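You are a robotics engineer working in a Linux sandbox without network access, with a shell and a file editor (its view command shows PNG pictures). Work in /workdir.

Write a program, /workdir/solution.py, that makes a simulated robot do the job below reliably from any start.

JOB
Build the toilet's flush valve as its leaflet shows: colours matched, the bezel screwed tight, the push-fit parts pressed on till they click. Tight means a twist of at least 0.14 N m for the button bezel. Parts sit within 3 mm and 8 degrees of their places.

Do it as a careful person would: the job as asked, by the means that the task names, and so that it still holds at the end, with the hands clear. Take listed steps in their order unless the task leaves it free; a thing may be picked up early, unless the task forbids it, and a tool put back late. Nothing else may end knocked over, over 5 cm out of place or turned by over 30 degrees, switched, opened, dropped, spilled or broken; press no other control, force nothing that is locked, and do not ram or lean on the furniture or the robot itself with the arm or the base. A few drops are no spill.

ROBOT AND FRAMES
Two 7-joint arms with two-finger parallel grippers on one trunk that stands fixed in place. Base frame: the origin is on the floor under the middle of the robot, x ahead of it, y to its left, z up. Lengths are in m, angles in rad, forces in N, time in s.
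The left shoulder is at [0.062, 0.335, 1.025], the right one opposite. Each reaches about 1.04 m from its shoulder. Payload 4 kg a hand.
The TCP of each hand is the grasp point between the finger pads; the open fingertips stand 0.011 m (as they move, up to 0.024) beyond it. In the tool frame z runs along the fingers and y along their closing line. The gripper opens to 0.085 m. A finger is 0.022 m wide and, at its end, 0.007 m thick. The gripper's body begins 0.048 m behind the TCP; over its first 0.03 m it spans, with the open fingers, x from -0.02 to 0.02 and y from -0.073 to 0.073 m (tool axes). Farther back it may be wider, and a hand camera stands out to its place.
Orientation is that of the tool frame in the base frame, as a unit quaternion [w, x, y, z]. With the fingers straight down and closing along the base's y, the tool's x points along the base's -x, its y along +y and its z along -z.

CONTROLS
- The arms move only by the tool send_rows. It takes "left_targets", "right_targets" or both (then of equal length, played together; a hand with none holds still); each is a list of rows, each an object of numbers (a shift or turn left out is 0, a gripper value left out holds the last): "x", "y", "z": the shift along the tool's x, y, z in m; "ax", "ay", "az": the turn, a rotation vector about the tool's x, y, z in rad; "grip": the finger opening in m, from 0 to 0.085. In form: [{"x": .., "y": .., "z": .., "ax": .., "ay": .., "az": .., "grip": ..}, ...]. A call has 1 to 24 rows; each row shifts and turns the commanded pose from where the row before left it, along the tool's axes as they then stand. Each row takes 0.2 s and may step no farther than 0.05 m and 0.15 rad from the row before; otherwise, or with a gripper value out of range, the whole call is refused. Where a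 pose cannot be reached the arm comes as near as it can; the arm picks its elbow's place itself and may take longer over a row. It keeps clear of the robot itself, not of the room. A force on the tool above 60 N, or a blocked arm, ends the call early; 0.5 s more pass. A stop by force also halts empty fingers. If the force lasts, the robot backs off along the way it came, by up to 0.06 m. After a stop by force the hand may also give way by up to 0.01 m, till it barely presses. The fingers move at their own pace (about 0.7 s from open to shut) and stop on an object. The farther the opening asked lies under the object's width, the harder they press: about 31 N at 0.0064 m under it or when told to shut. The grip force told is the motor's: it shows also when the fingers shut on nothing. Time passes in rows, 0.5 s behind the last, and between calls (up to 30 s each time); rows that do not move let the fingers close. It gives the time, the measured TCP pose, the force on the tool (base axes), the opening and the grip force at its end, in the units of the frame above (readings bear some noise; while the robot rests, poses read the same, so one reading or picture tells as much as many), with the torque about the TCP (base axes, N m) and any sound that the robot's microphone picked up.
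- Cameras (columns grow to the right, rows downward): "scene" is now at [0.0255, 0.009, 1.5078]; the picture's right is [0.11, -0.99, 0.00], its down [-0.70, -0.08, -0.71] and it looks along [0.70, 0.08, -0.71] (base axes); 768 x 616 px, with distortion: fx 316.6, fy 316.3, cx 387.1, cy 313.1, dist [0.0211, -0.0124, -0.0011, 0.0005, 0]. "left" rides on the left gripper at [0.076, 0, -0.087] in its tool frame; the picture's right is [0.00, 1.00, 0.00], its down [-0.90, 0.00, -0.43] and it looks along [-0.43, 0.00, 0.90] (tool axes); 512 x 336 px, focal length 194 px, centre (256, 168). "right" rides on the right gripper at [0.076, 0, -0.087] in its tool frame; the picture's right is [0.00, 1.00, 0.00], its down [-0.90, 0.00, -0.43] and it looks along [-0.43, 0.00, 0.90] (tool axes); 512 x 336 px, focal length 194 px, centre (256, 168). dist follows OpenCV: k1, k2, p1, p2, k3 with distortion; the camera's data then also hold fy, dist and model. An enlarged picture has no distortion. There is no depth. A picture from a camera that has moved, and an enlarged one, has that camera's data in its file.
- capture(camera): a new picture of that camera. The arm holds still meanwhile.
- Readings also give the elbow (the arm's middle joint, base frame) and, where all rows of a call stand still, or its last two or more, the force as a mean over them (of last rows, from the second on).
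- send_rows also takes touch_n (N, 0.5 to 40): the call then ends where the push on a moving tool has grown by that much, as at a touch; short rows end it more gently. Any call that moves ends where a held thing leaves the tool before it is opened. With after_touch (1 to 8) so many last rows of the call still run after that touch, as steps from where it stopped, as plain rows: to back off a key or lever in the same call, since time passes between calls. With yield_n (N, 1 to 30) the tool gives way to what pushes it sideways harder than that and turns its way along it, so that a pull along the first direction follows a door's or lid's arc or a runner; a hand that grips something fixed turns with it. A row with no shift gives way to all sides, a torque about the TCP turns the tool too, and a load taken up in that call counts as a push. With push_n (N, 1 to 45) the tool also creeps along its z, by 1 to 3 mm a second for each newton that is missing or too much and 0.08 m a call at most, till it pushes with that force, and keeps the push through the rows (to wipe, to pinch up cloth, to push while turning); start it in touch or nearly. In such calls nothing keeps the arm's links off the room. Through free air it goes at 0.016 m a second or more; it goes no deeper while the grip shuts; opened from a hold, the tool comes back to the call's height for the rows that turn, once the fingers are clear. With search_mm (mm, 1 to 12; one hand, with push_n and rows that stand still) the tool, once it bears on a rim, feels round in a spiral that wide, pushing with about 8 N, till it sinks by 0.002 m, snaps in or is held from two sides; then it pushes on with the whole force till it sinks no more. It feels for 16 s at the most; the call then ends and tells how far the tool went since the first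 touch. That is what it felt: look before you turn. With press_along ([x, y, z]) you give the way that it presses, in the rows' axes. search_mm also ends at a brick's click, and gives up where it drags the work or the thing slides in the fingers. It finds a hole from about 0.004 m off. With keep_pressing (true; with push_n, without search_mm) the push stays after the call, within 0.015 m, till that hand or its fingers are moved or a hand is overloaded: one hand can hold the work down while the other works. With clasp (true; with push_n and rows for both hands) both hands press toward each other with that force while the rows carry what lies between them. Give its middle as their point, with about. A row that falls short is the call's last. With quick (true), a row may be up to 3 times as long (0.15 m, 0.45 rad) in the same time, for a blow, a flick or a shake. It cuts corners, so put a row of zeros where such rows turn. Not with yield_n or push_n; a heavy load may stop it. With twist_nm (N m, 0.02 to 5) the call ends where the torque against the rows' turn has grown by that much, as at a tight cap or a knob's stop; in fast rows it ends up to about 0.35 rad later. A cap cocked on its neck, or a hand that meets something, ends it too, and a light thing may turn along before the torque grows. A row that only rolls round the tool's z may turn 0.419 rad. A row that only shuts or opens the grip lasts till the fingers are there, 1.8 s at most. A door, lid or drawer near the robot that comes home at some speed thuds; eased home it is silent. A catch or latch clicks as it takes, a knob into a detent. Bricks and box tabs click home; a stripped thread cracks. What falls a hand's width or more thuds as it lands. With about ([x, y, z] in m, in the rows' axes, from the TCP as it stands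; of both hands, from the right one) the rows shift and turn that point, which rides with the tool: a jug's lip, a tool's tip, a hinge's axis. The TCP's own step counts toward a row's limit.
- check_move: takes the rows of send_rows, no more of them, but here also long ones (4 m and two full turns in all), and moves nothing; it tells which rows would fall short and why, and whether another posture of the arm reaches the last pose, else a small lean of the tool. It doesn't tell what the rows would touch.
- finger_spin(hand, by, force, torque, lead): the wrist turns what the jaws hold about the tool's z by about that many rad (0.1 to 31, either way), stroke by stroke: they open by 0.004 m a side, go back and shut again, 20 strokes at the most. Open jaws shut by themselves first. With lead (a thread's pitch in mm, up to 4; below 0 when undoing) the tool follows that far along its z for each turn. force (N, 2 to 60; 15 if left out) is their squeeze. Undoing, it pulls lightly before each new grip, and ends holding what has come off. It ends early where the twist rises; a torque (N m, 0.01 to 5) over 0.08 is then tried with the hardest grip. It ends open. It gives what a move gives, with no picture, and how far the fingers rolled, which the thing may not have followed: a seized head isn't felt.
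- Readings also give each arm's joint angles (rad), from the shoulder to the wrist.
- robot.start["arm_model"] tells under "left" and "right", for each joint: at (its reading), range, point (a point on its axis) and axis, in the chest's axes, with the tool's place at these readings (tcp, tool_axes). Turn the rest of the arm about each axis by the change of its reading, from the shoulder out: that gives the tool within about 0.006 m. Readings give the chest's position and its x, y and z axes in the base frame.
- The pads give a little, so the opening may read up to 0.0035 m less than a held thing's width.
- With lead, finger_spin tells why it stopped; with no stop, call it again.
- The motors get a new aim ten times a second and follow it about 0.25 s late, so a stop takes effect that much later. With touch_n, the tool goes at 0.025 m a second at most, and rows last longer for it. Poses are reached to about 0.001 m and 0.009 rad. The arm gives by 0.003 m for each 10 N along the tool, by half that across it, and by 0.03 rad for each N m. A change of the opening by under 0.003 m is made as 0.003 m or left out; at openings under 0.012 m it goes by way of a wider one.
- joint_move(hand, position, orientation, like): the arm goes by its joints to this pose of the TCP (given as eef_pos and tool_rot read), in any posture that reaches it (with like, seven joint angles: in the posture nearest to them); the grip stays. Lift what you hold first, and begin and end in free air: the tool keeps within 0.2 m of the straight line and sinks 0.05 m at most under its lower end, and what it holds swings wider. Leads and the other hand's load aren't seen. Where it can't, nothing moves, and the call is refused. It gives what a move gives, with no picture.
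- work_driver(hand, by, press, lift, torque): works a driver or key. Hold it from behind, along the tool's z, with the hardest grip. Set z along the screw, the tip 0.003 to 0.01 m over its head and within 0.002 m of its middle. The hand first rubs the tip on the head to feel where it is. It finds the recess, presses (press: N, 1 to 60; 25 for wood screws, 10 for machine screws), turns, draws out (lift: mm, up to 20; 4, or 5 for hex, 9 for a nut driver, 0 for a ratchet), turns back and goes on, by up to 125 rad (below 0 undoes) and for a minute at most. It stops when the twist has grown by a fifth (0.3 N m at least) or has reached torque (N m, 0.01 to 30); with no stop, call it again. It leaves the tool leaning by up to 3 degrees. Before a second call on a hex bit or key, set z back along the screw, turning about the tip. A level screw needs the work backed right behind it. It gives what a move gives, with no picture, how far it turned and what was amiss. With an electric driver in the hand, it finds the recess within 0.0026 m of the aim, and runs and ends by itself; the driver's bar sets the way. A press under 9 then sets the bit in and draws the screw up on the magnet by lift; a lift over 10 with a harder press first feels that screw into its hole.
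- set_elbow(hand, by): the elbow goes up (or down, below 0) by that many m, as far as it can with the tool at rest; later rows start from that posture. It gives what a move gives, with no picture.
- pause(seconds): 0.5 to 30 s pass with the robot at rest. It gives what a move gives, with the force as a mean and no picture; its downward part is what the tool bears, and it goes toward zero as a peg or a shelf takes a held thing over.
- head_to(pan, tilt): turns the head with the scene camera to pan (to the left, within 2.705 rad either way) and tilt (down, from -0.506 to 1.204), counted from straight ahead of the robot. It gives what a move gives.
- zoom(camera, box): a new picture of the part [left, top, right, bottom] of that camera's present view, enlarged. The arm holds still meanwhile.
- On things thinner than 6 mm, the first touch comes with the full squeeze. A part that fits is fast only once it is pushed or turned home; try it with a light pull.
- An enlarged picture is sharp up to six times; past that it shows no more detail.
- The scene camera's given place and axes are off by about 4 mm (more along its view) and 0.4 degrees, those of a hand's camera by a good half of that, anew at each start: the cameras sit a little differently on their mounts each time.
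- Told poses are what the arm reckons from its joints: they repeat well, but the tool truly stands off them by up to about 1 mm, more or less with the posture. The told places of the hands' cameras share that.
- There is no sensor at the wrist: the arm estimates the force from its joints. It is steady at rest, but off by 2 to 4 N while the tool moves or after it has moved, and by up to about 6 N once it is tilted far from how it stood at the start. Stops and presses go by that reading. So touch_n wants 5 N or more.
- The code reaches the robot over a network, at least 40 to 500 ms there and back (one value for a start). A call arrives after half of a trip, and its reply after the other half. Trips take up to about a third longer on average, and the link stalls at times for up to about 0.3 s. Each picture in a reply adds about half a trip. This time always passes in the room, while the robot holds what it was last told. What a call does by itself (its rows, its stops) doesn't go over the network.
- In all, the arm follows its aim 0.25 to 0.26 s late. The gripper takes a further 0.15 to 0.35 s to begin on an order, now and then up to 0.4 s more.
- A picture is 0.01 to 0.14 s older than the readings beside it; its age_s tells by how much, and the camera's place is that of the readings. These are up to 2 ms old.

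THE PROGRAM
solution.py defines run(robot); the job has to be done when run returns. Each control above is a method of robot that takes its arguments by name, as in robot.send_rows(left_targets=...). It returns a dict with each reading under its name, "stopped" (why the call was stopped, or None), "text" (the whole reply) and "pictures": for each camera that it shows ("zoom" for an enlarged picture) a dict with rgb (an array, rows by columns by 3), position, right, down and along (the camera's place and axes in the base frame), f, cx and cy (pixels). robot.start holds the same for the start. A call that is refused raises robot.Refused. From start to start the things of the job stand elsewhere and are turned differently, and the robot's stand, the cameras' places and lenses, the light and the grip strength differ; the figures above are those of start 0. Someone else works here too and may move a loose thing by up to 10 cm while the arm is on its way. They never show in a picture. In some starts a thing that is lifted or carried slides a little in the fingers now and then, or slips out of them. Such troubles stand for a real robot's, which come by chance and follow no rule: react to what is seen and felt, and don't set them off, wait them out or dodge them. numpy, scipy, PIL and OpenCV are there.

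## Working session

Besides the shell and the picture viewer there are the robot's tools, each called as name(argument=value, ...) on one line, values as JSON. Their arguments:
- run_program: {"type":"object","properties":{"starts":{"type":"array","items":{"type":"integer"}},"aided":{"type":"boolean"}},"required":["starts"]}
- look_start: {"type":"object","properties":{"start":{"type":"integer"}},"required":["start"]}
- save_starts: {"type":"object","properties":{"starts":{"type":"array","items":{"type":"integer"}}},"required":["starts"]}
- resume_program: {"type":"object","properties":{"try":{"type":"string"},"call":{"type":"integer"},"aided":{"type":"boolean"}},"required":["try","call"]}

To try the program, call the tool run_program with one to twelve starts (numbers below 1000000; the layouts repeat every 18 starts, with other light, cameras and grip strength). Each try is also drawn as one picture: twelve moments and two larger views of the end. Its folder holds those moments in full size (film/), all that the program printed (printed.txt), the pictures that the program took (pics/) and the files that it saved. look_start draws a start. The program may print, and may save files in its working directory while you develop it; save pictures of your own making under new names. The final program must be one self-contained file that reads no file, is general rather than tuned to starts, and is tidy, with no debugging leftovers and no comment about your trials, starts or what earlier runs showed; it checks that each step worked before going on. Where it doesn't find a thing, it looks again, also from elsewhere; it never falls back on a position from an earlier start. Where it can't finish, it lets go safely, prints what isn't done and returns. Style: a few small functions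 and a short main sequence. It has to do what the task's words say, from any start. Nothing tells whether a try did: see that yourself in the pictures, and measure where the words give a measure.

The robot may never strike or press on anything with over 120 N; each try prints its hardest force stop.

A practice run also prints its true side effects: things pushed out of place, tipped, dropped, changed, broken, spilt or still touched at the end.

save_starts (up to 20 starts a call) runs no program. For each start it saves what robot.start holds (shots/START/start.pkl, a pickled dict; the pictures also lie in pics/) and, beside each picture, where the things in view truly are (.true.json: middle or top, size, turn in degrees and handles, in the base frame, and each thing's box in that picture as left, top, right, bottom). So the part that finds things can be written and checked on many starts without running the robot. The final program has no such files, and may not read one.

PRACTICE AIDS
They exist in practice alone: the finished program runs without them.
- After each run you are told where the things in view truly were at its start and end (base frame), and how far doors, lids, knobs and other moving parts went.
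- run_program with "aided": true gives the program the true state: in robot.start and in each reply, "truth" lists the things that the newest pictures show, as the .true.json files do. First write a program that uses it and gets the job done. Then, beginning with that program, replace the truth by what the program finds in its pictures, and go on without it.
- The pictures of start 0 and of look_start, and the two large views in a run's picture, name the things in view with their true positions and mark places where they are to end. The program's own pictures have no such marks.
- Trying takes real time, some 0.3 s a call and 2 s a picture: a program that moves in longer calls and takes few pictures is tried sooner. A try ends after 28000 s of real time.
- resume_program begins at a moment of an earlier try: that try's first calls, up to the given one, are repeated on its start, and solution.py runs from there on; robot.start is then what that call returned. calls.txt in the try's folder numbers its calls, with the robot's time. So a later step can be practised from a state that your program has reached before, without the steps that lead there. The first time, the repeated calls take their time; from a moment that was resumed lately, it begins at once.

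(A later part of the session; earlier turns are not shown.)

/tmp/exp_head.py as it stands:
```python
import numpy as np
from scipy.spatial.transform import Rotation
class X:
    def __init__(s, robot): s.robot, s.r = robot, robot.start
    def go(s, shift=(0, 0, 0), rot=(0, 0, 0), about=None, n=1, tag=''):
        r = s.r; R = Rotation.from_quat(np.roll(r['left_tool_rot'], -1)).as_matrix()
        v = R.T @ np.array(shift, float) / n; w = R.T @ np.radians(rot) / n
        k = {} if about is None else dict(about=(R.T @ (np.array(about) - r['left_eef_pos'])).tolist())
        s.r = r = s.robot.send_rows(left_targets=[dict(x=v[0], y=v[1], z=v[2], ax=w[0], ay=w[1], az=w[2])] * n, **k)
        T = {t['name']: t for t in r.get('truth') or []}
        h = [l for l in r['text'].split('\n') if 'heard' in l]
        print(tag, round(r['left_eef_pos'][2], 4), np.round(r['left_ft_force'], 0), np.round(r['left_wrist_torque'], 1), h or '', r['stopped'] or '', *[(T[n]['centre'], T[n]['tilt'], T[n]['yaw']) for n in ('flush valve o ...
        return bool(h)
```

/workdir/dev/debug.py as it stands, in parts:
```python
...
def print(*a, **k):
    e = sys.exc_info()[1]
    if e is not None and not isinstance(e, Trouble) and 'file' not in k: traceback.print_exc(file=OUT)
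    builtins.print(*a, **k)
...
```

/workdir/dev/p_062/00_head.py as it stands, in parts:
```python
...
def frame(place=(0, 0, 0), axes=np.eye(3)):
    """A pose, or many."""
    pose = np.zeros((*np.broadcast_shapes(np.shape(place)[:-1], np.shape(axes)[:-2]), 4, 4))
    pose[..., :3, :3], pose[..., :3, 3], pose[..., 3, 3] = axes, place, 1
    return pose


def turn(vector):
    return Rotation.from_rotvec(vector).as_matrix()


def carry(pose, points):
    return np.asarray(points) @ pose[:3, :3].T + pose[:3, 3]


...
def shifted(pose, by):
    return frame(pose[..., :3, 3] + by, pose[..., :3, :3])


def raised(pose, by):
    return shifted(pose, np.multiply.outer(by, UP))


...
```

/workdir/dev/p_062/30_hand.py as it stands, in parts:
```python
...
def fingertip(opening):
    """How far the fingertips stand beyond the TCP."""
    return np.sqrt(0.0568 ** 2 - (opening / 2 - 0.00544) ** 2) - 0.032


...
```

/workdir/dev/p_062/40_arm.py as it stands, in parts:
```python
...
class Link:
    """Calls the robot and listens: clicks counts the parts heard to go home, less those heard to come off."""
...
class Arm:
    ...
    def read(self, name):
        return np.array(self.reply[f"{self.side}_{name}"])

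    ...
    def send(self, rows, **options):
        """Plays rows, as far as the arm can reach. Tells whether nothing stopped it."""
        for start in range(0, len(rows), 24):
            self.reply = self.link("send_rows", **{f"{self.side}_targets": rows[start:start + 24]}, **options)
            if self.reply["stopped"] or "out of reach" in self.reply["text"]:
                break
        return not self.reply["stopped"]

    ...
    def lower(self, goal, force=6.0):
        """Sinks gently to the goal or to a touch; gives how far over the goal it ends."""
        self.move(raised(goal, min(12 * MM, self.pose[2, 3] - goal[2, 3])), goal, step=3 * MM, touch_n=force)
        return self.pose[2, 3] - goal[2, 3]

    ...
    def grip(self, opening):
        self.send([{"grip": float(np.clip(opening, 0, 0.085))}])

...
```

resume_program(try="066_start17070", call=850, aided=true)

```text
start 17070: the program ran to its end; ended at 1496 s after 30 calls; force stops 0; side effects: fv funnel is still touched; picture: runs/070_start17070/film.png
truly, at the start (base frame, m): flush valve outlet middle [0.658, 0.196, 0.876], turned 16.0 degrees; seal washer middle [0.636, 0.383, 0.843], turned -90.0 degrees; lift piston middle [0.718, 0.471, 0.873], turned -20.0 degrees; blue float middle [0.698, -0.189, 0.854], turned 163.0 degrees; blue push rod middle [0.594, -0.132, 0.852], turned 132.0 degrees; green float middle [0.695, -0.033, 0.843], turned -99.0 degrees; green push rod middle [0.696, -0.314, 0.852], turned 92.0 degrees; valve cage middle [0.738, 0.553, 0.882], turned -90.0 degrees; valve head middle [0.636, 0.553, 0.849], turned -90.0 degrees; button bezel middle [0.636, 0.468, 0.841], turned -90.0 degrees; overflow tube middle [0.721, 0.356, 0.846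], turned 92.0 degrees; overflow funnel middle [0.724, -0.098, 0.85], turned -90.0 degrees; float stop middle [0.67, -0.084, 0.838], turned 95.0 degrees; float stop middle [0.596, -0.035, 0.834], turned 88.0 degrees; large flush button middle [0.667, -0.277, 0.842], turned -127.0 degrees; small flush button middle [0.578, -0.2, 0.842], turned -78.0 degrees
truly, at the end (base frame, m): flush valve outlet middle [0.658, 0.195, 0.876], turned 16.0 degrees; lift piston middle [0.658, 0.195, 0.904], turned -25.0 degrees; blue float middle [0.582, 0.203, 0.88], turned -108.0 degrees; green float middle [0.598, 0.149, 0.873], turned -114.0 degrees; valve cage middle [0.658, 0.195, 0.908], turned -96.0 degrees; valve head middle [0.658, 0.195, 0.967], turned 12.0 degrees; button bezel middle [0.658, 0.195, 0.979], turned -100.0 degrees; overflow tube middle [0.735, 0.217, 0.906], turned 107.0 degrees; overflow funnel middle [0.735, 0.217, 0.959], turned -26.0 degrees; float stop middle [0.583, 0.203, 0.923], turned 106.0 degrees; float stop middle [0.598, 0.149, 0.923], turned 56.0 degrees; large flush button middle [0.648, 0.192, 0.994], turned -31.0 degrees; small flush button middle [0.671, 0.198, 0.994], turned -21.0 degrees; reading glasses middle [0.86, 0.2, 0.849], turned -78.0 degrees; silver ring middle [0.83, 0.06, 0.832], turned -90.0 degrees; measuring jug middle [0.89, 0.42, 0.9], turned 110.0 degrees
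 0.905], 180, 106.0) ([0.734, 0.217, 0.959], 0, -28.0)
down 0.9866 [-3.  0. 18.] [ 0.1 -0.2  0. ] ['heard: snap']  ([0.735, 0.217, 0.906], 180, 106.0) ([0.735, 0.217, 0.959], 0, -27.0)
up 0.9866 [-2. -0. 12.] [-0.  -0.2 -0. ]   ([0.735, 0.217, 0.906], 180, 106.0) ([0.735, 0.217, 0.959], 0, -27.0)
up 0.9867 [ 1. -1.  6.] [-0.1 -0.3  0. ]   ([0.735, 0.217, 0.906], 180, 106.0) ([0.734, 0.217, 0.959], 0, -27.0)
up 0.9871 [-1. -2.  1.] [-0.1  0.   0.1] ['heard: pop']  ([0.734, 0.217, 0.906], 179, 107.0) ([0.733, 0.217, 0.959], 0, -27.0)
up 0.9934 [-1. -1. -0.] [-0.2 -0.2  0.1]   ([0.733, 0.217, 0.906], 179, 107.0) ([0.732, 0.217, 0.966], 0, -27.0)
UP 0.9998 [-1. -1.  0.] [-0.2 -0.1  0. ]   ([0.734, 0.217, 0.905], 180, 107.0) ([0.732, 0.217, 0.972], 0, -27.0)
down 0.9935 [-1. -1.  2.] [-0.4 -0.1  0.2]   ([0.734, 0.217, 0.906], 179, 107.0) ([0.732, 0.217, 0.966], 0, -27.0)
down 0.9872 [-1. -0.  1.] [-0.1  0.   0.3]   ([0.734, 0.217, 0.906], 179, 107.0) ([0.733, 0.217, 0.96], 0, -27.0)
down 0.9866 [-2. -2.  7.] [0.  0.2 0.4]   ([0.734, 0.217, 0.906], 180, 107.0) ([0.734, 0.217, 0.959], 0, -27.0)
down 0.9865 [-4. -2. 13.] [0.2 0.2 0.4]   ([0.734, 0.217, 0.905], 180, 107.0) ([0.734, 0.217, 0.959], 0, -27.0)
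down 0.9864 [-5. -0. 19.] [0.1 0.  0.2] ['heard: snap']  ([0.735, 0.217, 0.906], 180, 107.0) ([0.735, 0.217, 0.959], 0, -27.0)
up 0.9864 [-5. -0. 12.] [-0.  -0.1  0.2]   ([0.735, 0.217, 0.906], 180, 107.0) ([0.735, 0.217, 0.959], 0, -27.0)
up 0.9864 [-2. -1.  6.] [-0.1 -0.2  0.2]   ([0.735, 0.217, 0.906], 180, 107.0) ([0.735, 0.217, 0.959], 0, -27.0)
up 0.987 [-2. -2.  0.] [-0.  -0.1  0.4] ['heard: pop']  ([0.734, 0.217, 0.906], 179, 107.0) ([0.733, 0.217, 0.96], 0, -26.0)
up 0.9941 [-1. -1. -0.] [-0.1 -0.   0. ]   ([0.734, 0.217, 0.906], 179, 107.0) ([0.733, 0.217, 0.967], 0, -26.0)
UP 0.9997 [-0. -0.  0.] [-0.2  0.2  0. ]   ([0.734, 0.217, 0.905], 180, 107.0) ([0.733, 0.217, 0.972], 0, -26.0)
down 0.9933 [-1. -2.  0.] [ 0.2 -0.   0.7]   ([0.734, 0.217, 0.906], 179, 107.0) ([0.733, 0.217, 0.966], 0, -26.0)
down 0.9876 [-0. -1.  0.] [-0.1  0.1  0.3]   ([0.734, 0.217, 0.906], 179, 107.0) ([0.733, 0.217, 0.96], 0, -26.0)
down 0.9862 [-1. -1.  6.] [0.  0.1 0.3]   ([0.734, 0.217, 0.906], 180, 107.0) ([0.734, 0.217, 0.959], 0, -26.0)
down 0.9862 [-3. -0. 12.] [0.1 0.  0.3]   ([0.734, 0.217, 0.906], 180, 107.0) ([0.734, 0.217, 0.959], 0, -26.0)
down 0.986 [-6.  1. 19.] [0.1 0.  0.3] ['heard: snap']  ([0.735, 0.217, 0.906], 180, 107.0) ([0.735, 0.217, 0.959], 0, -26.0)
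```

```bash
cd /workdir; cat dev/p/*.py /tmp/exp_head.py > solution.py; cat >> solution.py <<'EOF'
def run(robot):
    link = Link(robot); right = Arm(link, 'right')
    jig = frame([0.658, 0.195, 0.8275], turn(UP * np.radians(16)))
    spot = carry(jig, [0.085, -0.05, 0.014]); axes = aim(np.radians(16 + 70), 0.6)
    goal = frame(spot - axes @ [0, 0, fingertip(0)] + 0.006 * UP, axes)
    right.grip(0)
    right.go(shifted(goal, [0, -0.08, 0.2]), raised(goal, 0.03))
    print(right.lower(raised(goal, -0.012)), right.read('ft_force'))
    right.send([dict(zip('xyz', axes.T @ [0, 0, -0.003]))] * 7); print(right.read('ft_force'))
    x = X(robot); x.r = right.reply
    for _ in range(22):
        h = x.go((0, 0, 0.003), tag=f"{np.round(x.r['right_ft_force'])}")
        if h: break
    for _ in range(3): x.go((0, 0, 0.006), tag=f"{np.round(x.r['right_ft_force'])}")
EOF
```

```text
(no output)
```

resume_program(try="066_start17070", call=810, aided=true)

```text
start 17070: the program crashed; ended at 1401 s after 4 calls; force stops 0; side effects: fv tube is still touched; picture: runs/071_start17070/film.png
truly, at the start (base frame, m): flush valve outlet middle [0.658, 0.196, 0.876], turned 16.0 degrees; seal washer middle [0.636, 0.383, 0.843], turned -90.0 degrees; lift piston middle [0.718, 0.471, 0.873], turned -20.0 degrees; blue float middle [0.698, -0.189, 0.854], turned 163.0 degrees; blue push rod middle [0.594, -0.132, 0.852], turned 132.0 degrees; green float middle [0.695, -0.033, 0.843], turned -99.0 degrees; green push rod middle [0.696, -0.314, 0.852], turned 92.0 degrees; valve cage middle [0.738, 0.553, 0.882], turned -90.0 degrees; valve head middle [0.636, 0.553, 0.849], turned -90.0 degrees; button bezel middle [0.636, 0.468, 0.841],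 turned -90.0 degrees; overflow tube middle [0.721, 0.356, 0.846], turned 92.0 degrees; overflow funnel middle [0.724, -0.098, 0.85], turned -90.0 degrees; float stop middle [0.67, -0.084, 0.838], turned 95.0 degrees; float stop middle [0.596, -0.035, 0.834], turned 88.0 degrees; large flush button middle [0.667, -0.277, 0.842], turned -127.0 degrees; small flush button middle [0.578, -0.2, 0.842], turned -78.0 degrees
truly, at the end (base frame, m): flush valve outlet middle [0.658, 0.195, 0.876], turned 16.0 degrees; lift piston middle [0.658, 0.195, 0.904], turned -25.0 degrees; blue float middle [0.582, 0.203, 0.88], turned -108.0 degrees; green float middle [0.598, 0.149, 0.873], turned -114.0 degrees; valve cage middle [0.658, 0.195, 0.908], turned -96.0 degrees; valve head middle [0.658, 0.195, 0.967], turned 12.0 degrees; button bezel middle [0.658, 0.195, 0.979], turned -100.0 degrees; overflow tube middle [0.735, 0.217, 0.906], turned 106.0 degrees; overflow funnel middle [0.724, -0.098, 0.85], turned -90.0 degrees; float stop middle [0.583, 0.203, 0.923], turned 106.0 degrees; float stop middle [0.598, 0.149, 0.923], turned 56.0 degrees; large flush button middle [0.648, 0.192, 0.994], turned -31.0 degrees; small flush button middle [0.671, 0.198, 0.994], turned -21.0 degrees; reading glasses middle [0.86, 0.2, 0.849], turned -78.0 degrees; silver ring middle [0.83, 0.06, 0.832], turned -90.0 degrees; measuring jug middle [0.89, 0.42, 0.9], turned 110.0 degrees
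Traceback (most recent call last):
  File "solution.py", line 1693, in run
    right.go(shifted(goal, [0, -0.08, 0.2]), raised(goal, 0.03))
    ~~~~~~~~^^^^^^^^^^^^^^^^^^^^^^^^^^^^^^^^^^^^^^^^^^^^^^^^^^^^
  File "solution.py", line 890, in go
    raise Trouble(f"the {self.side} arm did not get there: {self.reply['stopped'] or 'out of reach'}")
<run_path>.Trouble: the right arm did not get there: out of reach
```

```bash
cd /workdir; cat /tmp/exp_head.py > solution.py; cat >> solution.py <<'EOF'
def run(robot):
    x = X(robot); foot = [0.735, 0.217, 0.866]
    x.go((0, 0, -0.003), tag='down')
    for amp in 1.5, 3, 4.5:
        for ax in (0, 1, 0), (1, 0, 0):
            for k in 1, -2, 1:
                if x.go(rot=np.array(ax) * amp * k, about=foot, n=2, tag=f'rock{amp}{ax}{k}'): return
EOF
```

```text
(no output)
```

resume_program(try="066_start17070", call=810, aided=true)

```text
start 17070: the program ran to its end; ended at 1415 s after 19 calls; force stops 0; side effects: fv tube is still touched; picture: runs/072_start17070/film.png
truly, at the start (base frame, m): flush valve outlet middle [0.658, 0.196, 0.876], turned 16.0 degrees; seal washer middle [0.636, 0.383, 0.843], turned -90.0 degrees; lift piston middle [0.718, 0.471, 0.873], turned -20.0 degrees; blue float middle [0.698, -0.189, 0.854], turned 163.0 degrees; blue push rod middle [0.594, -0.132, 0.852], turned 132.0 degrees; green float middle [0.695, -0.033, 0.843], turned -99.0 degrees; green push rod middle [0.696, -0.314, 0.852], turned 92.0 degrees; valve cage middle [0.738, 0.553, 0.882], turned -90.0 degrees; valve head middle [0.636, 0.553, 0.849], turned -90.0 degrees; button bezel middle [0.636, 0.468, 0.841], turned -90.0 degrees; overflow tube middle [0.721, 0.356, 0.846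], turned 92.0 degrees; overflow funnel middle [0.724, -0.098, 0.85], turned -90.0 degrees; float stop middle [0.67, -0.084, 0.838], turned 95.0 degrees; float stop middle [0.596, -0.035, 0.834], turned 88.0 degrees; large flush button middle [0.667, -0.277, 0.842], turned -127.0 degrees; small flush button middle [0.578, -0.2, 0.842], turned -78.0 degrees
truly, at the end (base frame, m): flush valve outlet middle [0.657, 0.196, 0.876], turned 16.0 degrees; lift piston middle [0.657, 0.196, 0.904], turned -25.0 degrees; blue float middle [0.582, 0.203, 0.88], turned -108.0 degrees; green float middle [0.597, 0.15, 0.873], turned -114.0 degrees; valve cage middle [0.657, 0.196, 0.908], turned -95.0 degrees; valve head middle [0.657, 0.196, 0.967], turned 13.0 degrees; button bezel middle [0.657, 0.196, 0.979], turned -100.0 degrees; overflow tube middle [0.734, 0.218, 0.906], turned 106.0 degrees; overflow funnel middle [0.724, -0.098, 0.85], turned -90.0 degrees; float stop middle [0.582, 0.204, 0.923], turned 106.0 degrees; float stop middle [0.598, 0.15, 0.923], turned 56.0 degrees; large flush button middle [0.648, 0.193, 0.994], turned -31.0 degrees; small flush button middle [0.67, 0.199, 0.994], turned -21.0 degrees; reading glasses middle [0.86, 0.2, 0.849], turned -78.0 degrees; silver ring middle [0.83, 0.06, 0.832], turned -90.0 degrees; measuring jug middle [0.89, 0.42, 0.9], turned 110.0 degrees
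down 0.9527 [-4.  1.  8.] [-0.5 -0.4  0.3]   ([0.658, 0.195, 0.876], 0, 16.0) ([0.735, 0.217, 0.906], 180, 106.0)
rock1.5(0, 1, 0)1 0.9528 [-9.  3. 10.] [-0.3 -0.9  0.3]   ([0.658, 0.195, 0.876], 0, 16.0) ([0.735, 0.217, 0.906], 180, 106.0)
rock1.5(0, 1, 0)-2 0.9524 [1. 2. 9.] [-0.3  0.2  0.3]   ([0.658, 0.195, 0.876], 0, 16.0) ([0.735, 0.217, 0.906], 180, 106.0)
rock1.5(0, 1, 0)1 0.9523 [-4.  2.  9.] [-0.4 -0.4  0.1]   ([0.658, 0.195, 0.876], 0, 16.0) ([0.735, 0.217, 0.906], 180, 107.0)
rock1.5(1, 0, 0)1 0.9526 [-3.  3. 10.] [-0.6 -0.3  0.4]   ([0.658, 0.195, 0.876], 0, 16.0) ([0.735, 0.217, 0.906], 180, 107.0)
rock1.5(1, 0, 0)-2 0.9518 [-3. -2.  8.] [-0.2 -0.4  0.2]   ([0.658, 0.195, 0.876], 0, 16.0) ([0.735, 0.217, 0.906], 180, 106.0)
rock1.5(1, 0, 0)1 0.9519 [-4.  1.  8.] [-0.6 -0.2  0.1]   ([0.658, 0.195, 0.876], 0, 16.0) ([0.735, 0.217, 0.906], 180, 106.0)
rock3(0, 1, 0)1 0.9526 [-9.  3.  9.] [-0.6 -0.8  0.1]   ([0.659, 0.196, 0.878], 1, 16.0) ([0.736, 0.217, 0.906], 179, 106.0)
rock3(0, 1, 0)-2 0.9512 [8. 0. 6.] [-0.7  0.2  0.4]   ([0.658, 0.195, 0.876], 0, 16.0) ([0.735, 0.217, 0.906], 180, 107.0)
rock3(0, 1, 0)1 0.9514 [-2.  1.  6.] [-0.2 -0.5  0.2]   ([0.658, 0.195, 0.876], 0, 16.0) ([0.735, 0.217, 0.906], 180, 106.0)
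rock3(1, 0, 0)1 0.9518 [-3.  6.  8.] [-0.6 -0.  -0.1]   ([0.658, 0.195, 0.876], 0, 16.0) ([0.735, 0.217, 0.906], 180, 106.0)
rock3(1, 0, 0)-2 0.9504 [-1. -4.  6.] [-0.2 -0.7  0.2]   ([0.658, 0.195, 0.876], 0, 16.0) ([0.735, 0.217, 0.906], 180, 106.0)
rock3(1, 0, 0)1 0.9509 [-4.  1.  8.] [-0.3 -0.2 -0. ]   ([0.658, 0.195, 0.876], 0, 16.0) ([0.735, 0.217, 0.906], 180, 106.0)
rock4.5(0, 1, 0)1 0.9518 [-8.  4.  9.] [-0.2 -0.8  0. ]   ([0.66, 0.196, 0.88], 2, 16.0) ([0.737, 0.218, 0.906], 178, 107.0)
rock4.5(0, 1, 0)-2 0.9496 [10.  1.  6.] [-0.4  0.4  0.4]   ([0.656, 0.197, 0.876], 0, 16.0) ([0.733, 0.219, 0.906], 180, 108.0)
rock4.5(0, 1, 0)1 0.9496 [-6.  3.  7.] [-0.3 -0.5  0.3]   ([0.656, 0.197, 0.876], 0, 17.0) ([0.733, 0.22, 0.906], 180, 107.0)
rock4.5(1, 0, 0)1 0.9511 [-5.  7.  8.] [-0.4  0.   0.2]   ([0.657, 0.196, 0.877], 0, 16.0) ([0.733, 0.219, 0.906], 179, 107.0)
rock4.5(1, 0, 0)-2 0.9482 [-3. -3.  6.] [-0.1 -0.6  0.2]   ([0.657, 0.196, 0.876], 0, 16.0) ([0.734, 0.219, 0.906], 180, 106.0)
rock4.5(1, 0, 0)1 0.9491 [-4.  2.  8.] [-0.7 -0.4  0.2]   ([0.657, 0.196, 0.876], 0, 16.0) ([0.734, 0.218, 0.906], 180, 106.0)
```

```bash
cd /workdir; cp dev/final_062.py solution.py; wc -l dev/p/*.py; cat dev/p/70_steps.py
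```

```text
   85 dev/p/00_head.py
  166 dev/p/10_shapes.py
   99 dev/p/15_tables.py
  222 dev/p/20_views.py
  105 dev/p/25_survey.py
   36 dev/p/27_find.py
   61 dev/p/30_hand.py
  203 dev/p/40_arm.py
  112 dev/p/50_terrain.py
  172 dev/p/60_bench.py
  412 dev/p/70_steps.py
 1673 total


# ------------------------------------------------------------------------------------- looking

def summit(thing):
    """The point on an upright thing's axis that is level with its top."""
    return thing.pose[:3, 3] * [1, 1, 0] + UP * thing.cloud()[:, 2].max()


def hovering(terrain, arm, poses, spot):
    """The poses, raised clear of everything and slanted about that spot where they would be out of reach."""
    poses = [arm.in_reach(pose, spot) for pose in terrain.clear_over(poses, arm.cloud())]
    return terrain.clear_over(np.array(poses), arm.cloud())


def viewpoint(bench, arm, wanted, thing, spot):
    """Of these poses, raised clear, a near one from which the camera sees much of the thing round that spot."""
    poses, seen = hovering(bench.terrain(), arm, wanted, spot), []
    for pose in poses:
        screens = [Thing(hand_blocks(arm.opening), pose), *bench.things(thing)]
        screens += [arm.load.at(pose @ arm.load.pose)] if arm.load else []
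        points, _ = thing.edges((pose @ arm.camera)[:3, 3], screens)
        ahead = local(pose @ arm.camera, points)
        shown = (np.abs(ahead[:, :2]) < ahead[:, 2:] * [1.1, 0.7]).all(1)
        seen.append(np.sum(shown * np.exp(-np.linalg.norm(points - spot, axis=1) / 0.015)))
    far = distance(poses @ arm.camera, frame(spot)) + 0.7 * distance(poses, frame(spot))
    slant = np.linalg.norm((poses - wanted)[:, :3, 2], axis=1)
    costs = far / 0.08 - np.log(np.array(seen) + 0.1) + 2 * arm.strain(poses) ** 4 + 5 * slant
    return poses[np.argmin(costs + bench.whim(len(poses)))]


def look_over(bench, step, plan, gap):
    """Hovers over a loose part and measures where it is."""
    arm, part = plan.arm, bench.loose[step]
    hover = bench.terrain().clear_over(part.pose @ plan.tool, hand_cloud(plan.grasp.width, plan.grasp.width + PLAY))
    bench.travel(arm, arm.in_reach(raised(hover, gap)) if gap else hover)
    arm.grip(plan.grasp.width + PLAY)
    view, about = arm.look(part.cloud(), 14 * MM), frame(part.middle, turn(UP * heading(part.pose[:3, 2])))
    guesses, spans = [part], [7, 7, 0, 0, 0, 10 * (step.part == "head")]
    if tilt(part.pose) > 0.01:
        below, spans = bench.terrain(part), [7, 7, 4, 0, 5, 10]
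        guesses += [below.settled(part.moved(np.radians([0, 0, 0, 0, tip, 0]), about)) for tip in (-10, -5, 5, 10)]
    likely, found = best_fit(guesses, view, spans, bench.things(part), about)
    if likely < (0.28 if len(guesses) > 1 else 0.35):
        bench.missed.append(part)
        raise Trouble("it is not where it was seen")
    bench.loose[step] = found


def line_up(bench, arm, step):
    """Measures the load and what it goes onto in the same pictures. Gives the tool's pose with the part seated."""
    def seated():
        seat = bench.seat(step).pose
        return seat @ best_spin(bench, arm, step, raised(seat, step.slides * MM)) @ np.linalg.inv(arm.load.pose)

    def beside(tool):
        return shifted(tool, np.outer(np.linspace(-0.06, 0.06, 9), unit(np.cross(tool[:3, 1], UP))))

    top = summit(bench.valve())
    bench.travel(arm, hovering(bench.terrain(), arm, arm.vantage(top, 0.28, arm.spin(seated()), 0.4)[None], top)[0])
    arm.see_load(arm.look(arm.held.cloud()))
    bench.see_jig(arm.look(bench.fittings()), [arm.held])
    for _ in range(3):
        onto, mouth = bench.built[step.onto], bench.seat(step).pose[:3, 3] + UP * step.mouth * MM
        bench.travel(arm, viewpoint(bench, arm, beside(raised(seated(), (step.mouth + 10) * MM)), onto, mouth))
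        near = onto.cloud()[np.linalg.norm(onto.cloud() - mouth, axis=1) < max(arm.width * 0.7, 0.02)]
        view = arm.look(np.concatenate([arm.held.cloud(), near]), 6 * MM)
        arm.see_load(view)
        spans = [3, 3, 0, 0, 0, 10 * (step.onto == "head")]
        likely, onto = best_fit([onto], view, spans, [arm.held, *bench.things(onto)])
        if likely < 0.1:
            raise Trouble("its seat does not show")
        bench.note(step.onto, onto)
        if tilt(arm.held.pose) < 0.05:
            break
    return seated()


def inspect(bench, step):
    """Looks at a step's part, from up to three sides. Gives how high over its seat it is."""
    top = summit(bench.built.setdefault(step.name, bench.seat(step)))
    arm = min(bench.arms, key=lambda arm: distance(arm.pose, frame(top)))
    axes = arm.vantage(top, 0.2, np.clip(arm.spin(arm.pose), -1.2, 1.2), 0.4)[:3, :3]
    poses = arm.with_eye_at(top + ring(0.1, 0.15, np.arange(12) * np.pi / 6), axes)
    for doubt in 1, 2, 3:
        bench.travel(arm, viewpoint(bench, arm, poses, bench.built[step.name], top))
        expected = bench.built.pop(step.name)
        with suppress(Trouble):
            bench.see_jig(arm.look(bench.fittings()), [expected])
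            return see_seated(bench, arm, step, doubt)
        bench.built[step.name] = expected
        poses = poses[np.argsort(distance(poses, arm.pose))[3:]]
    del bench.built[step.name]
    raise Trouble("it is not on the jig")


def see_seated(bench, arm, step, doubt):
    seat, gap = bench.seat(step), max(3, step.mouth / 8)
    guesses = [seat.at(raised(seat.pose, rise * MM)) for rise in np.arange(0, step.mouth + 1, gap)]
    view = arm.look(np.concatenate([guesses[0].cloud(), guesses[-1].cloud()]))
    doubt *= 1.6 if step.part == "bezel" else 1  # it may sit cocked
    spans = [1 + doubt / 2, 1 + doubt / 2, gap * 0.7, 3 * doubt, 3 * doubt, 15 * (step.part == "head")]
    likely, part = best_fit(guesses, view, spans, bench.things())
    if likely < 0.42:
        raise Trouble("it does not show on its seat")
    rise = part.middle[2] - seat.middle[2]
    bench.built[step.name] = part.at(frame(seat.pose[:3, 3] + UP * rise * (rise > SEATED),
                                           turn(UP * heading(part.pose[:3, 0]))))
    return rise


def rings_match(head, view):
    """Whether the head's blue ring looks bluer than its green one, as it does even in glare."""
    rings = (carry(head.pose, shape.skin(4 * MM)[0]) for shape in head.shapes[1:])
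    blue, green = (view.sample(view.image, points[None])[0].mean(0) for points in rings)
    return (blue - green) @ [0, -1, 1] > 0.04


def watch_head(bench, arm, doubt):
    """Looks through the bezel at the head: up to twice the doubt clockwise from where it was, then all round."""
    head, screens = bench.built["head"], [bench.built["bezel"]]
    view, best = arm.look(screens[0].cloud(), 6 * MM), (0, head)
    for angle, span in (doubt, np.degrees(doubt) + 8), *((k * np.pi / 6, 18) for k in range(12)):
        seen = locate(head.at(head.pose @ frame(axes=turn(-UP * angle))), [view], [4, 4, 0, 0, 0, span], screens)
        best = max(best, (edge_likeness(seen, [view], screens) * rings_match(seen, view), seen), key=first)
        if best[0] > 0.5:
            break
    if best[0] < 0.35:
        raise Trouble("the head does not show under it")
    bench.note("head", best[1])


# ------------------------------------------------------------------------------------ handling

def take(bench, step):
    """Takes up a step's part. Gives the plan by which it is held."""
    for gap in 0.05, 0:
        plan = bench.plan(step)
        look_over(bench, step, plan, gap)
    arm, part = plan.arm, bench.loose[step]
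    goal = part.pose @ plan.tool
    arm.go(raised(goal, arm.pose[2, 3] - goal[2, 3] - 3 * MM))
    if arm.lower(goal) > 2.5 * MM:
        raise Trouble("something is in the fingers' way")
    arm.close_on(bench.loose.pop(step), plan.grasp.width)
    arm.go(raised(arm.pose, 0.035), step=0.01)
    return plan


def best_spin(bench, arm, step, pose):
    """The turn about its axis with which the load is best put at that pose."""
    hold = np.linalg.inv(arm.load.pose)
    costs = efforts([arm], [Grasp(hold, arm.width, 0)], pose, bench.terrain(), 0.04)[0, 0]
    costs += 0.3 * Rotation.from_matrix((np.linalg.inv(arm.pose) @ pose @ SPINS @ hold)[:, :3, :3]).magnitude()
    spin = 0 if step.part == "head" else costs.argmin()
    if not np.isfinite(costs[spin]):
        raise Trouble("it sits badly in the fingers")
    return SPINS[spin]


def slide_on(bench, arm, step, seated):
    """Lowers the load into or over the mouth, trying round it as well. Tells whether it entered."""
    dip = bench.terrain().depths(seated[None], hand_cloud(arm.width, arm.width + PLAY))[0, 2]
    end = -2 * MM if step.click else min(max(dip + 2 * MM, MM), step.slides * MM)
    bench.travel(arm, raised(seated, (step.mouth + 10) * MM))
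    for miss in np.zeros(3), *ring(1.2 * MM, 0, np.arange(6) * np.pi / 3):
        for rise in 7, 4.5, 2:
            arm.go(raised(shifted(seated, miss), (step.mouth + rise) * MM))
        arm.lower(raised(shifted(seated, miss), end), 10 if step.click else 6)
        arm.check_grip()
        depth = seated[2, 3] + step.mouth * MM - arm.pose[2, 3]
        if depth > step.enters * MM:
            return True
        arm.go(raised(arm.pose, 6 * MM))
        if depth < -3.5 * MM:
            break
    return False


def withdraw(bench, arm):
    """Raises the hand straight up, till it is over what it held."""
    arm.go(bench.terrain().clear_over(raised(arm.pose, 0.02), arm.cloud()), step=0.015)


def press_in_grip(bench, arm, step):
    """Presses a push fit till it clicks or slides through the fingers. Tells whether to let go."""
    if step.click and bench.link.clicks < 1:
        arm.press(step.click, 3 * MM + np.ptp(arm.held.cloud()[:, 2]) / 6)
    if step.wobbly and bench.link.clicks < 1:
        withdraw(bench, arm)
        return False
    return True


def put(bench, arm, step):
    """Puts the load on its seat."""
    if not any(slide_on(bench, arm, step, line_up(bench, arm, step)) and press_in_grip(bench, arm, step)
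               for _ in range(3)):
        raise Trouble("it does not go on")
    arm.let_go()
    bench.built[step.name] = bench.seat(step)
    withdraw(bench, arm)


def set_down(bench, arm, step, pose):
    """Leaves the load in a tray, at that pose."""
    goal = pose @ np.linalg.inv(arm.load.pose)
    bench.travel(arm, bench.terrain().clear_over(raised(goal, 0.02), arm.cloud()))
    arm.lower(goal)
    bench.loose[step] = arm.load.at(pose)
    arm.let_go()
    withdraw(bench, arm)


def press_on_top(bench, step):
    """Presses a part home with the fingertips on its top."""
    part = bench.built[step.name]
    tip, top = fingertip(step.fingers * MM), local(part.pose, part.cloud(2 * MM))[:, 2].max()
    options = [Grasp(frame(UP * (top + 5 * MM) - aim(0, lean) @ [-11 * MM * np.sign(lean), 0, tip], aim(0, lean)),
                     step.fingers * MM, 2 * abs(lean)) for lean in np.arange(-9, 10) / 10]
    costs = efforts(bench.arms, options, part.pose, bench.terrain(part), 0.02)
    arm, grasp, spin = np.unravel_index(costs.argmin(), costs.shape)
    arm, goal = bench.arms[arm], part.pose @ SPINS[spin] @ options[grasp].tool
    bench.travel(arm, bench.terrain().clear_over(raised(goal, 0.02), arm.cloud()))
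    arm.grip(step.fingers * MM)
    arm.go(raised(goal, 8 * MM))
    arm.lower(raised(goal, -10 * MM))
    arm.press(step.click or 12, (step.mouth + 5) * MM)
    withdraw(bench, arm)


def screw_grasp(bench, seat):
    """An arm, and its tool's pose relative to the bezel's seat, from which it can turn by a quarter."""
    options = grasps("bezel")
    costs = efforts(bench.arms, options, seat, bench.terrain(bench.built["bezel"]), 0.04)
    costs = np.max([np.roll(costs, shift, -1) for shift in range(10)], 0)
    costs += [[3 * np.arccos(-grasp.tool[2, 2])] for grasp in options]
    if not np.isfinite(costs.min()):
        raise Trouble("it cannot be turned within reach")
    arm, grasp, spin = np.unravel_index(costs.argmin(), costs.shape)
    return bench.arms[arm], SPINS[spin] @ options[grasp].tool, options[grasp].width


def stroke(bench, arm, hold, free):
    """Turns the gripped bezel by up to a quarter turn. Gives the angle, and whether the bezel is tight.

    The wrist cannot feel so small a twist. But a head that is clicked in gives way only at well over
    the twist that is asked, so the bezel is tight once the head goes along with it. Past the angle
    that is sure to be free, the hand turns in short steps, and only as far as the head may go.
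    """
    done = 0
    while done < np.pi / 2 - 0.07 and bench.link.clicks >= 0:
        before = bench.head_offset()
        room = (before + HEAD_LIMIT) % (2 * np.pi) - 0.047
        by = min(np.pi / 2 - done, max(free - done, np.clip(room, 0.05, 0.145)))
        if not arm.follow(arc(hold, 0, by)):
            raise Trouble(f"the hand was stopped: {arm.reply['stopped']}")
        done += by
        watch_head(bench, arm, by / 2 * (done > free + 0.01))
        if -HEAD_LIMIT < bench.head_offset() < -0.035 and wrap(before - bench.head_offset()) > 0.4 * by:
            return done, bench.link.clicks >= 0
    return done, False


def arc(hold, begin, end):
    """The tool's poses, a row apart, as it turns clockwise about the z axis."""
    return frame(axes=turn(np.outer(np.linspace(begin, end, int(abs(end - begin) / 0.146) + 2), -UP))) @ hold


def clasp_bezel(arm, hold, width):
    """Grips the bezel and bears down a little, so that the jig stands fast."""
    arm.go(hold)
    arm.grip(width - 8 * MM)
    if abs(arm.opening - width) > 4.5 * MM:
        raise Trouble("the fingers do not hold it")
    arm.follow(np.array([hold, raised(hold, -3 * MM)]))


def screw(bench, step, free):
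    """Screws the bezel on, stroke by stroke, till it is tight and the head stands at its heading."""
    def over_seat():
        return frame(bench.seat(step).pose[:3, 3] + 3 * MM * UP)

    arm, hold, width = screw_grasp(bench, over_seat())
    bench.travel(arm, raised(over_seat() @ hold, 0.035))
    arm.grip(width + 2 * PLAY)
    arm.lower(over_seat() @ hold)
    watch_head(bench, arm, 0)
    offsets, done = [bench.head_offset()], 0
    while not (bench.tight and abs(offsets[-1]) < HEAD_LIMIT):
        if len(offsets) > 24:
            raise Trouble("it does not get tight")
        arm.go(*over_seat() @ arc(hold, done, 0)[1:])
        clasp_bezel(arm, over_seat() @ hold, width)
        done, bench.tight = stroke(bench, arm, hold, free)
        arm.grip(width + 2 * PLAY)
        offsets.append(bench.head_offset())
        free -= done
        if bench.link.clicks < 0:
            raise Trouble("the head has come loose")
    withdraw(bench, arm)
    if np.ptp(np.unwrap(offsets)) > 0.35:
        raise Trouble("the head went far round, and the jig may have turned along")


def tighten(bench, step, fresh):
    """Tightens the bezel on a head that is clicked in. Only a freshly placed one is sure of its free turns."""
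    if bench.link.clicks < 0:
        inspect(bench, step)
        press_on_top(bench, next(each for each in STEPS if each.name == step.onto))
        bench.link.clicks = 0
    free = (min(inspect(bench, step), THREAD) - 1.2 * MM) / PITCH * 2 * np.pi
    screw(bench, step, free if fresh else 0)


# ------------------------------------------------------------------------------------- the job

def fetch(bench, step):
    """Brings a step's part onto its seat, by way of a stopover where no one grip will do."""
    for _ in range(3):
        for arm in bench.arms:
            bench.park(arm)
        plan = take(bench, step)
        if plan.stopover is None:
            return put(bench, plan.arm, step)
        set_down(bench, plan.arm, step, plan.stopover @ best_spin(bench, plan.arm, step, plan.stopover))
    raise Trouble("no grip brings it to its seat")


def do(bench, step):
    """Carries out a step and checks it."""
    fresh = step.name not in bench.built
    if fresh:
        fetch(bench, step)
    if step.part == "bezel":
        tighten(bench, step, fresh)
    rise = inspect(bench, step)
    if step.part != "bezel" and (rise > SEATED or bench.link.clicks < bool(step.click)):
        press_on_top(bench, step)
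        rise = inspect(bench, step)
    if rise > SEATED:
        raise Trouble("it is not down on its seat")


def clear_away(bench, step):
    """Leaves in a tray whatever is still held, and brings the hands to rest."""
    for arm in sorted((arm for arm in bench.arms if not arm.at_rest), key=lambda arm: arm.pose[2, 3]):
        if not arm.load:
            arm.grip(arm.opening + PLAY)
        with suppress(Trouble):
            withdraw(bench, arm)
        if arm.load:
            put_back(bench, arm, step)
        bench.park(arm)


def put_back(bench, arm, step):
    """Sets the load down wherever that is easiest: standing or lying if the grip allows, else as it is held."""
    terrain, hold = bench.terrain(), Grasp(np.linalg.inv(arm.load.pose), arm.width, 0)
    askew = resting(arm.load.shapes, arm.held.pose[:3, :3], 0).pose
    options = [(pose, 0) for pose in bench.stopovers(step.part, arm.held, terrain)]
    options += [(shifted(askew, spot), 8) for tray in bench.trays for spot in terrain.roomy_spots(tray)]
    costs = np.array([efforts([arm], [hold], pose, terrain, 0.04)[0, 0] + extra for pose, extra in options])
    option, spin = np.unravel_index((costs + bench.whim(*costs.shape)).argmin(), costs.shape)
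    set_down(bench, arm, step, options[option][0] @ SPINS[spin])


def look_again(bench, step):
    """After a mishap: finds the jig and every loose part anew, and sees whether the step's part is on the jig."""
    clear_away(bench, step)
    views = bench.sweep()
    bench.built.pop(step.name, None)
    bench.find_jig_again(views)
    with suppress(Trouble):
        inspect(bench, step)
    bench.take_stock(views)


def persist(bench, name, action, recovery=None):
    """Tries an action till it has worked, a few times at most. Tells whether it did."""
    for bench.mishaps in range(8):
        try:
            if bench.mishaps and recovery:
                recovery()
            action()
            return True
        except Exception as trouble:
            print(f"{name}: {trouble}")
    return False


def let_go_here(arm):
    """The last resort: sets the load down on whatever lies under it."""
    above = arm.pose
    arm.move(raised(above, -0.3), step=3 * MM, touch_n=6)
    arm.let_go()
    arm.move(above)


def run(robot):
    bench, step = Bench(robot), STEPS[0]
    going = persist(bench, "looking round", bench.get_acquainted)
    while going and bench.todo:
        step, bench.link.clicks = bench.todo[0], 0
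        going = persist(bench, step.name, partial(do, bench, step), partial(look_again, bench, step))
        if going:
            bench.todo.pop(0)
    persist(bench, "clearing away", partial(clear_away, bench, step))
    for arm in bench.arms:
        if arm.load:
            let_go_here(arm)
    print(f"Not done: {', '.join(step.name for step in bench.todo)}." if bench.todo else "The valve is built.")
```

```bash
cd /workdir; cat dev/p/60_bench.py
```

```text
# ----------------------------------------------------------------------------------- the bench

class Bench:
    """The arms and all that stands on the counter, as last seen."""

    def __init__(self, robot):
        self.link = Link(robot)
        self.arms = [Arm(self.link, side) for side in ("left", "right")]
        self.todo, self.built, self.loose, self.trays, self.missed = list(STEPS), {}, {}, [], []
        self.rows = itertools.cycle([(0.42, 0.45), (0.56, 0.3), (0.67, 0.35)])
        self.floor, self.unknown, self.mishaps, self.tight = None, None, 0, False

    def whim(self, *shape):
        """Small extra costs that make each try after a mishap differ from the one before."""
        return np.random.default_rng(self.mishaps).random(shape) * min(self.mishaps / 2, 2)

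    def things(self, *without):
        return [thing for thing in (*self.built.values(), *self.loose.values())
                if not any(thing is other for other in without)]

    def terrain(self, *without):
        return Terrain(self.floor, self.unknown, self.trays + self.things(*without))

    def seat(self, step):
        """The step's part at its place."""
        onto, jig = self.built[step.onto].pose, self.built["jig"].pose
        axes = jig[:3, :3] @ turn(UP * HEAD_LEAD * (step.part == "head"))
        return Thing(SHAPES[step.part], frame(carry(onto, np.array(step.seat) * MM), axes))

    def head_offset(self):
        """How far anticlockwise the head stands on the jig."""
        return wrap(heading(self.built["head"].pose[:3, 0]) - heading(self.built["jig"].pose[:3, 0]))

    def valve(self):
        """The jig and all that is built on it, as one thing."""
        jig, *parts = self.built.values()
        shapes = [shape.placed(np.linalg.inv(jig.pose) @ part.pose) for part in parts for shape in part.shapes]
        return Thing(JIG + shapes, jig.pose)

    def fittings(self):
        """Points on what stands out of the jig's plate."""
        cloud = self.valve().cloud(8 * MM)
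        return cloud[cloud[:, 2] > self.floor + 22 * MM]

    def see_jig(self, view, screens):
        """Measures where the jig has got to."""
        likely, valve = best_fit([self.valve()], view, [10, 10, 0, 0, 0, 5], [*screens, *self.loose.values()])
        if likely < 0.25:
            raise Trouble("the jig is not where it was seen")
        self.move_jig(valve.pose)

    def move_jig(self, pose):
        """Takes note of the jig's new pose; what is built on it goes along."""
        change = pose @ np.linalg.inv(self.built["jig"].pose)
        self.built = {name: thing.at(change @ thing.pose) for name, thing in self.built.items()}

    def note(self, name, seen):
        """Takes note of a built thing as it was seen: a shift is the whole jig's, a turn is its own."""
        self.move_jig(shifted(self.built["jig"].pose, (seen.pose - self.built[name].pose)[:3, 3]))
        self.built[name] = seen

    def sweep(self):
        """Wide pictures of the whole counter. The hands stay high and end at rest. No sweep is like the last."""
        views = []
        for arm in self.arms:
            arm.grip(0.085)
            for y, (x, lean) in zip(np.arange(0.03, 0.52, 0.06), self.rows):
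                arm.go(arm.with_eye_at([x, y * arm.sign, 1.27], aim(0, lean)))
                views.append(arm.overview())
            arm.go(arm.rest)
            arm.unwind()
            next(self.rows)
        return views

    def get_acquainted(self):
        """Finds the jig, calibrates both hand cameras on it and takes stock."""
        for arm in self.arms:
            arm.move(arm.in_reach(raised(arm.pose, max(1.17 - arm.pose[2, 3], 0))))
        for arm in self.arms[::-1]:
            arm.go(arm.rest)
            arm.unwind()
        views, fits = self.sweep(), []
        survey = Survey(views)
        jig = self.built["jig"] = survey.find_standing(JIG, survey.counter(), range(0, 360, 3), 6)
        self.floor = jig.pose[2, 3]
        for arm in self.arms:
            own = [view for view in views if view.mount is arm.mount and view.holds(jig.cloud()).mean() > 0.7]
            for stance in (0.35, -1.3, 0.55), (0.25, -0.8, 0.1), (0.25, 0.8, 0.1), (0.35, 1.3, 0.55), (0.35, 0, 0.9):
                arm.go(arm.vantage(jig.middle, *stance))
                own.append(arm.look(self.fittings()))
            arm.go(arm.rest)
            arm.unwind()
            fits.append(calibrate(jig, own).pose)
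        self.built["jig"] = jig.at(frame(np.mean(fits, 0)[:3, 3], turn(UP * heading(np.mean(fits, 0)[:3, 0]))))
        self.floor = self.built["jig"].pose[2, 3]
        self.take_stock(views)

    def find_jig_again(self, views):
        """Finds the jig, with all that is built on it, wherever it stands now."""
        self.move_jig(Survey(views).find_standing(self.valve().shapes, self.floor, range(0, 360, 3), 0).pose)

    def take_stock(self, views):
        """Finds the trays, the loose parts and foreign things. Every other time, it skips what misled it twice."""
        survey, self.loose = Survey(views, self.built.values()), {}
        twice = itertools.combinations(self.missed, 2) if self.mishaps % 2 == 0 else ()
        mirages = [one for one, other in twice if np.linalg.norm(one.middle - other.middle) < 10 * MM]
        self.trays = [survey.find_standing(shapes, self.floor, range(-90, 90, 3), 0) for shapes in TRAYS]
        wanted = [step for step in self.todo if step.name not in self.built]
        for step in sorted(wanted, key=lambda step: -len(Thing(SHAPES[step.part], frame()).cloud())):
            likely, part = survey.find_part(step.part, self.floor, self.things() + mirages)
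            if likely > 0.25:
                self.loose[step] = survey.right_way_round(step.part, part)
        known, standing = self.trays + self.things(), [*self.trays, self.built["jig"]]
        foreign = Survey(views, known).foreign(standing, self.floor)
        foreign = foreign[foreign[:, 0] > min(tray.cloud()[:, 0].min() for tray in self.trays)]
        self.unknown = Terrain.unknown(np.concatenate([thing.cloud() for thing in known]), foreign)
        bare = Terrain(self.floor, self.unknown, standing)
        self.loose = {step: bare.settled(part) for step, part in self.loose.items()}

    def plan(self, step):
        """The best way to carry a step's part to its seat, or first to a spot from where that is easier."""
        if step not in self.loose:
            raise Trouble("it is nowhere to be seen")
        name, part, terrain = step.part, self.loose[step], self.terrain(self.loose[step])
        seat = raised(self.seat(step).pose, step.slides * MM)
        putting = efforts(self.arms, grasps(name), seat, terrain, (step.mouth - step.slides + 30) * MM)
        putting += [[poor_view(self.arms[0], name, grasp)] for grasp in grasps(name)]
        taking = efforts(self.arms, grasps(name), part.pose, terrain, 0.06) + self.whim(2, 1, len(SPINS))
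        direct = best_plan(self.arms, name, taking, putting)
        plans = [(direct.cost, direct)]
        for stopover in self.stopovers(name, part, terrain) if direct.cost > 10 else ():
            there = efforts(self.arms, grasps(name), stopover, terrain, 0.06)
            plan = best_plan(self.arms, name, taking, there, stopover)
            onward = best_plan(self.arms, name, there, putting)
            if onward.cost < direct.cost - 4:
                plans.append((plan.cost + onward.cost / 2 + 2, plan))
        cost, plan = min(plans, key=first)
        if not np.isfinite(cost):
            raise Trouble("it is out of reach")
        return plan

    def stopovers(self, name, part, terrain):
        """Poses in which a part may be set down in a tray: standing if it has a foot, lying if it does not stand."""
        yaws = [turn(UP * yaw) for yaw in np.radians(np.arange(0, 360, 45))]
        standing = yaws if name == "head" else [] if "rod" in name else yaws[:1]
        lying = [] if standing and tilt(part.pose) < 0.5 else [yaw @ turn([0, np.pi / 2, 0]) for yaw in yaws]
        spots = itertools.chain(*map(terrain.roomy_spots, self.trays))
        return [shifted(resting(SHAPES[name], axes, 0).pose, spot) for spot in spots for axes in standing + lying]

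    def park(self, arm):
        if not arm.at_rest:
            self.cross(arm, arm.rest)
            arm.unwind()

    def travel(self, arm, goal):
        """Goes to a pose, the other hand being at rest."""
        self.park(next(other for other in self.arms if other is not arm))
        self.cross(arm, goal)

    def cross(self, arm, goal):
        """Goes to a pose by the lowest way that leads well over everything and stays within reach."""
        terrain, cloud, routes = self.terrain(), arm.cloud(), []
        for height in min(arm.pose[2, 3], goal[2, 3]) + np.arange(0, 0.36, 0.02):
            tops = [raised(pose, height - pose[2, 3]) for pose in (arm.pose, goal) if pose[2, 3] < height - MM]
            stops = [*map(arm.in_reach, arm.way([*tops, goal], 0.075)[1:-1]), goal]
            way = arm.way(stops, 0.01)
            spare = np.minimum(0.4 * np.minimum(distance(way, arm.pose), distance(way, goal)), 0.02)
            routes.append((terrain.crowding(raised(way, -spare), cloud).sum() + 8 * height
                           + 20 * max(arm.strain(way).max(), 0.9), stops))
        arm.go(*min(routes, key=first)[1])
```

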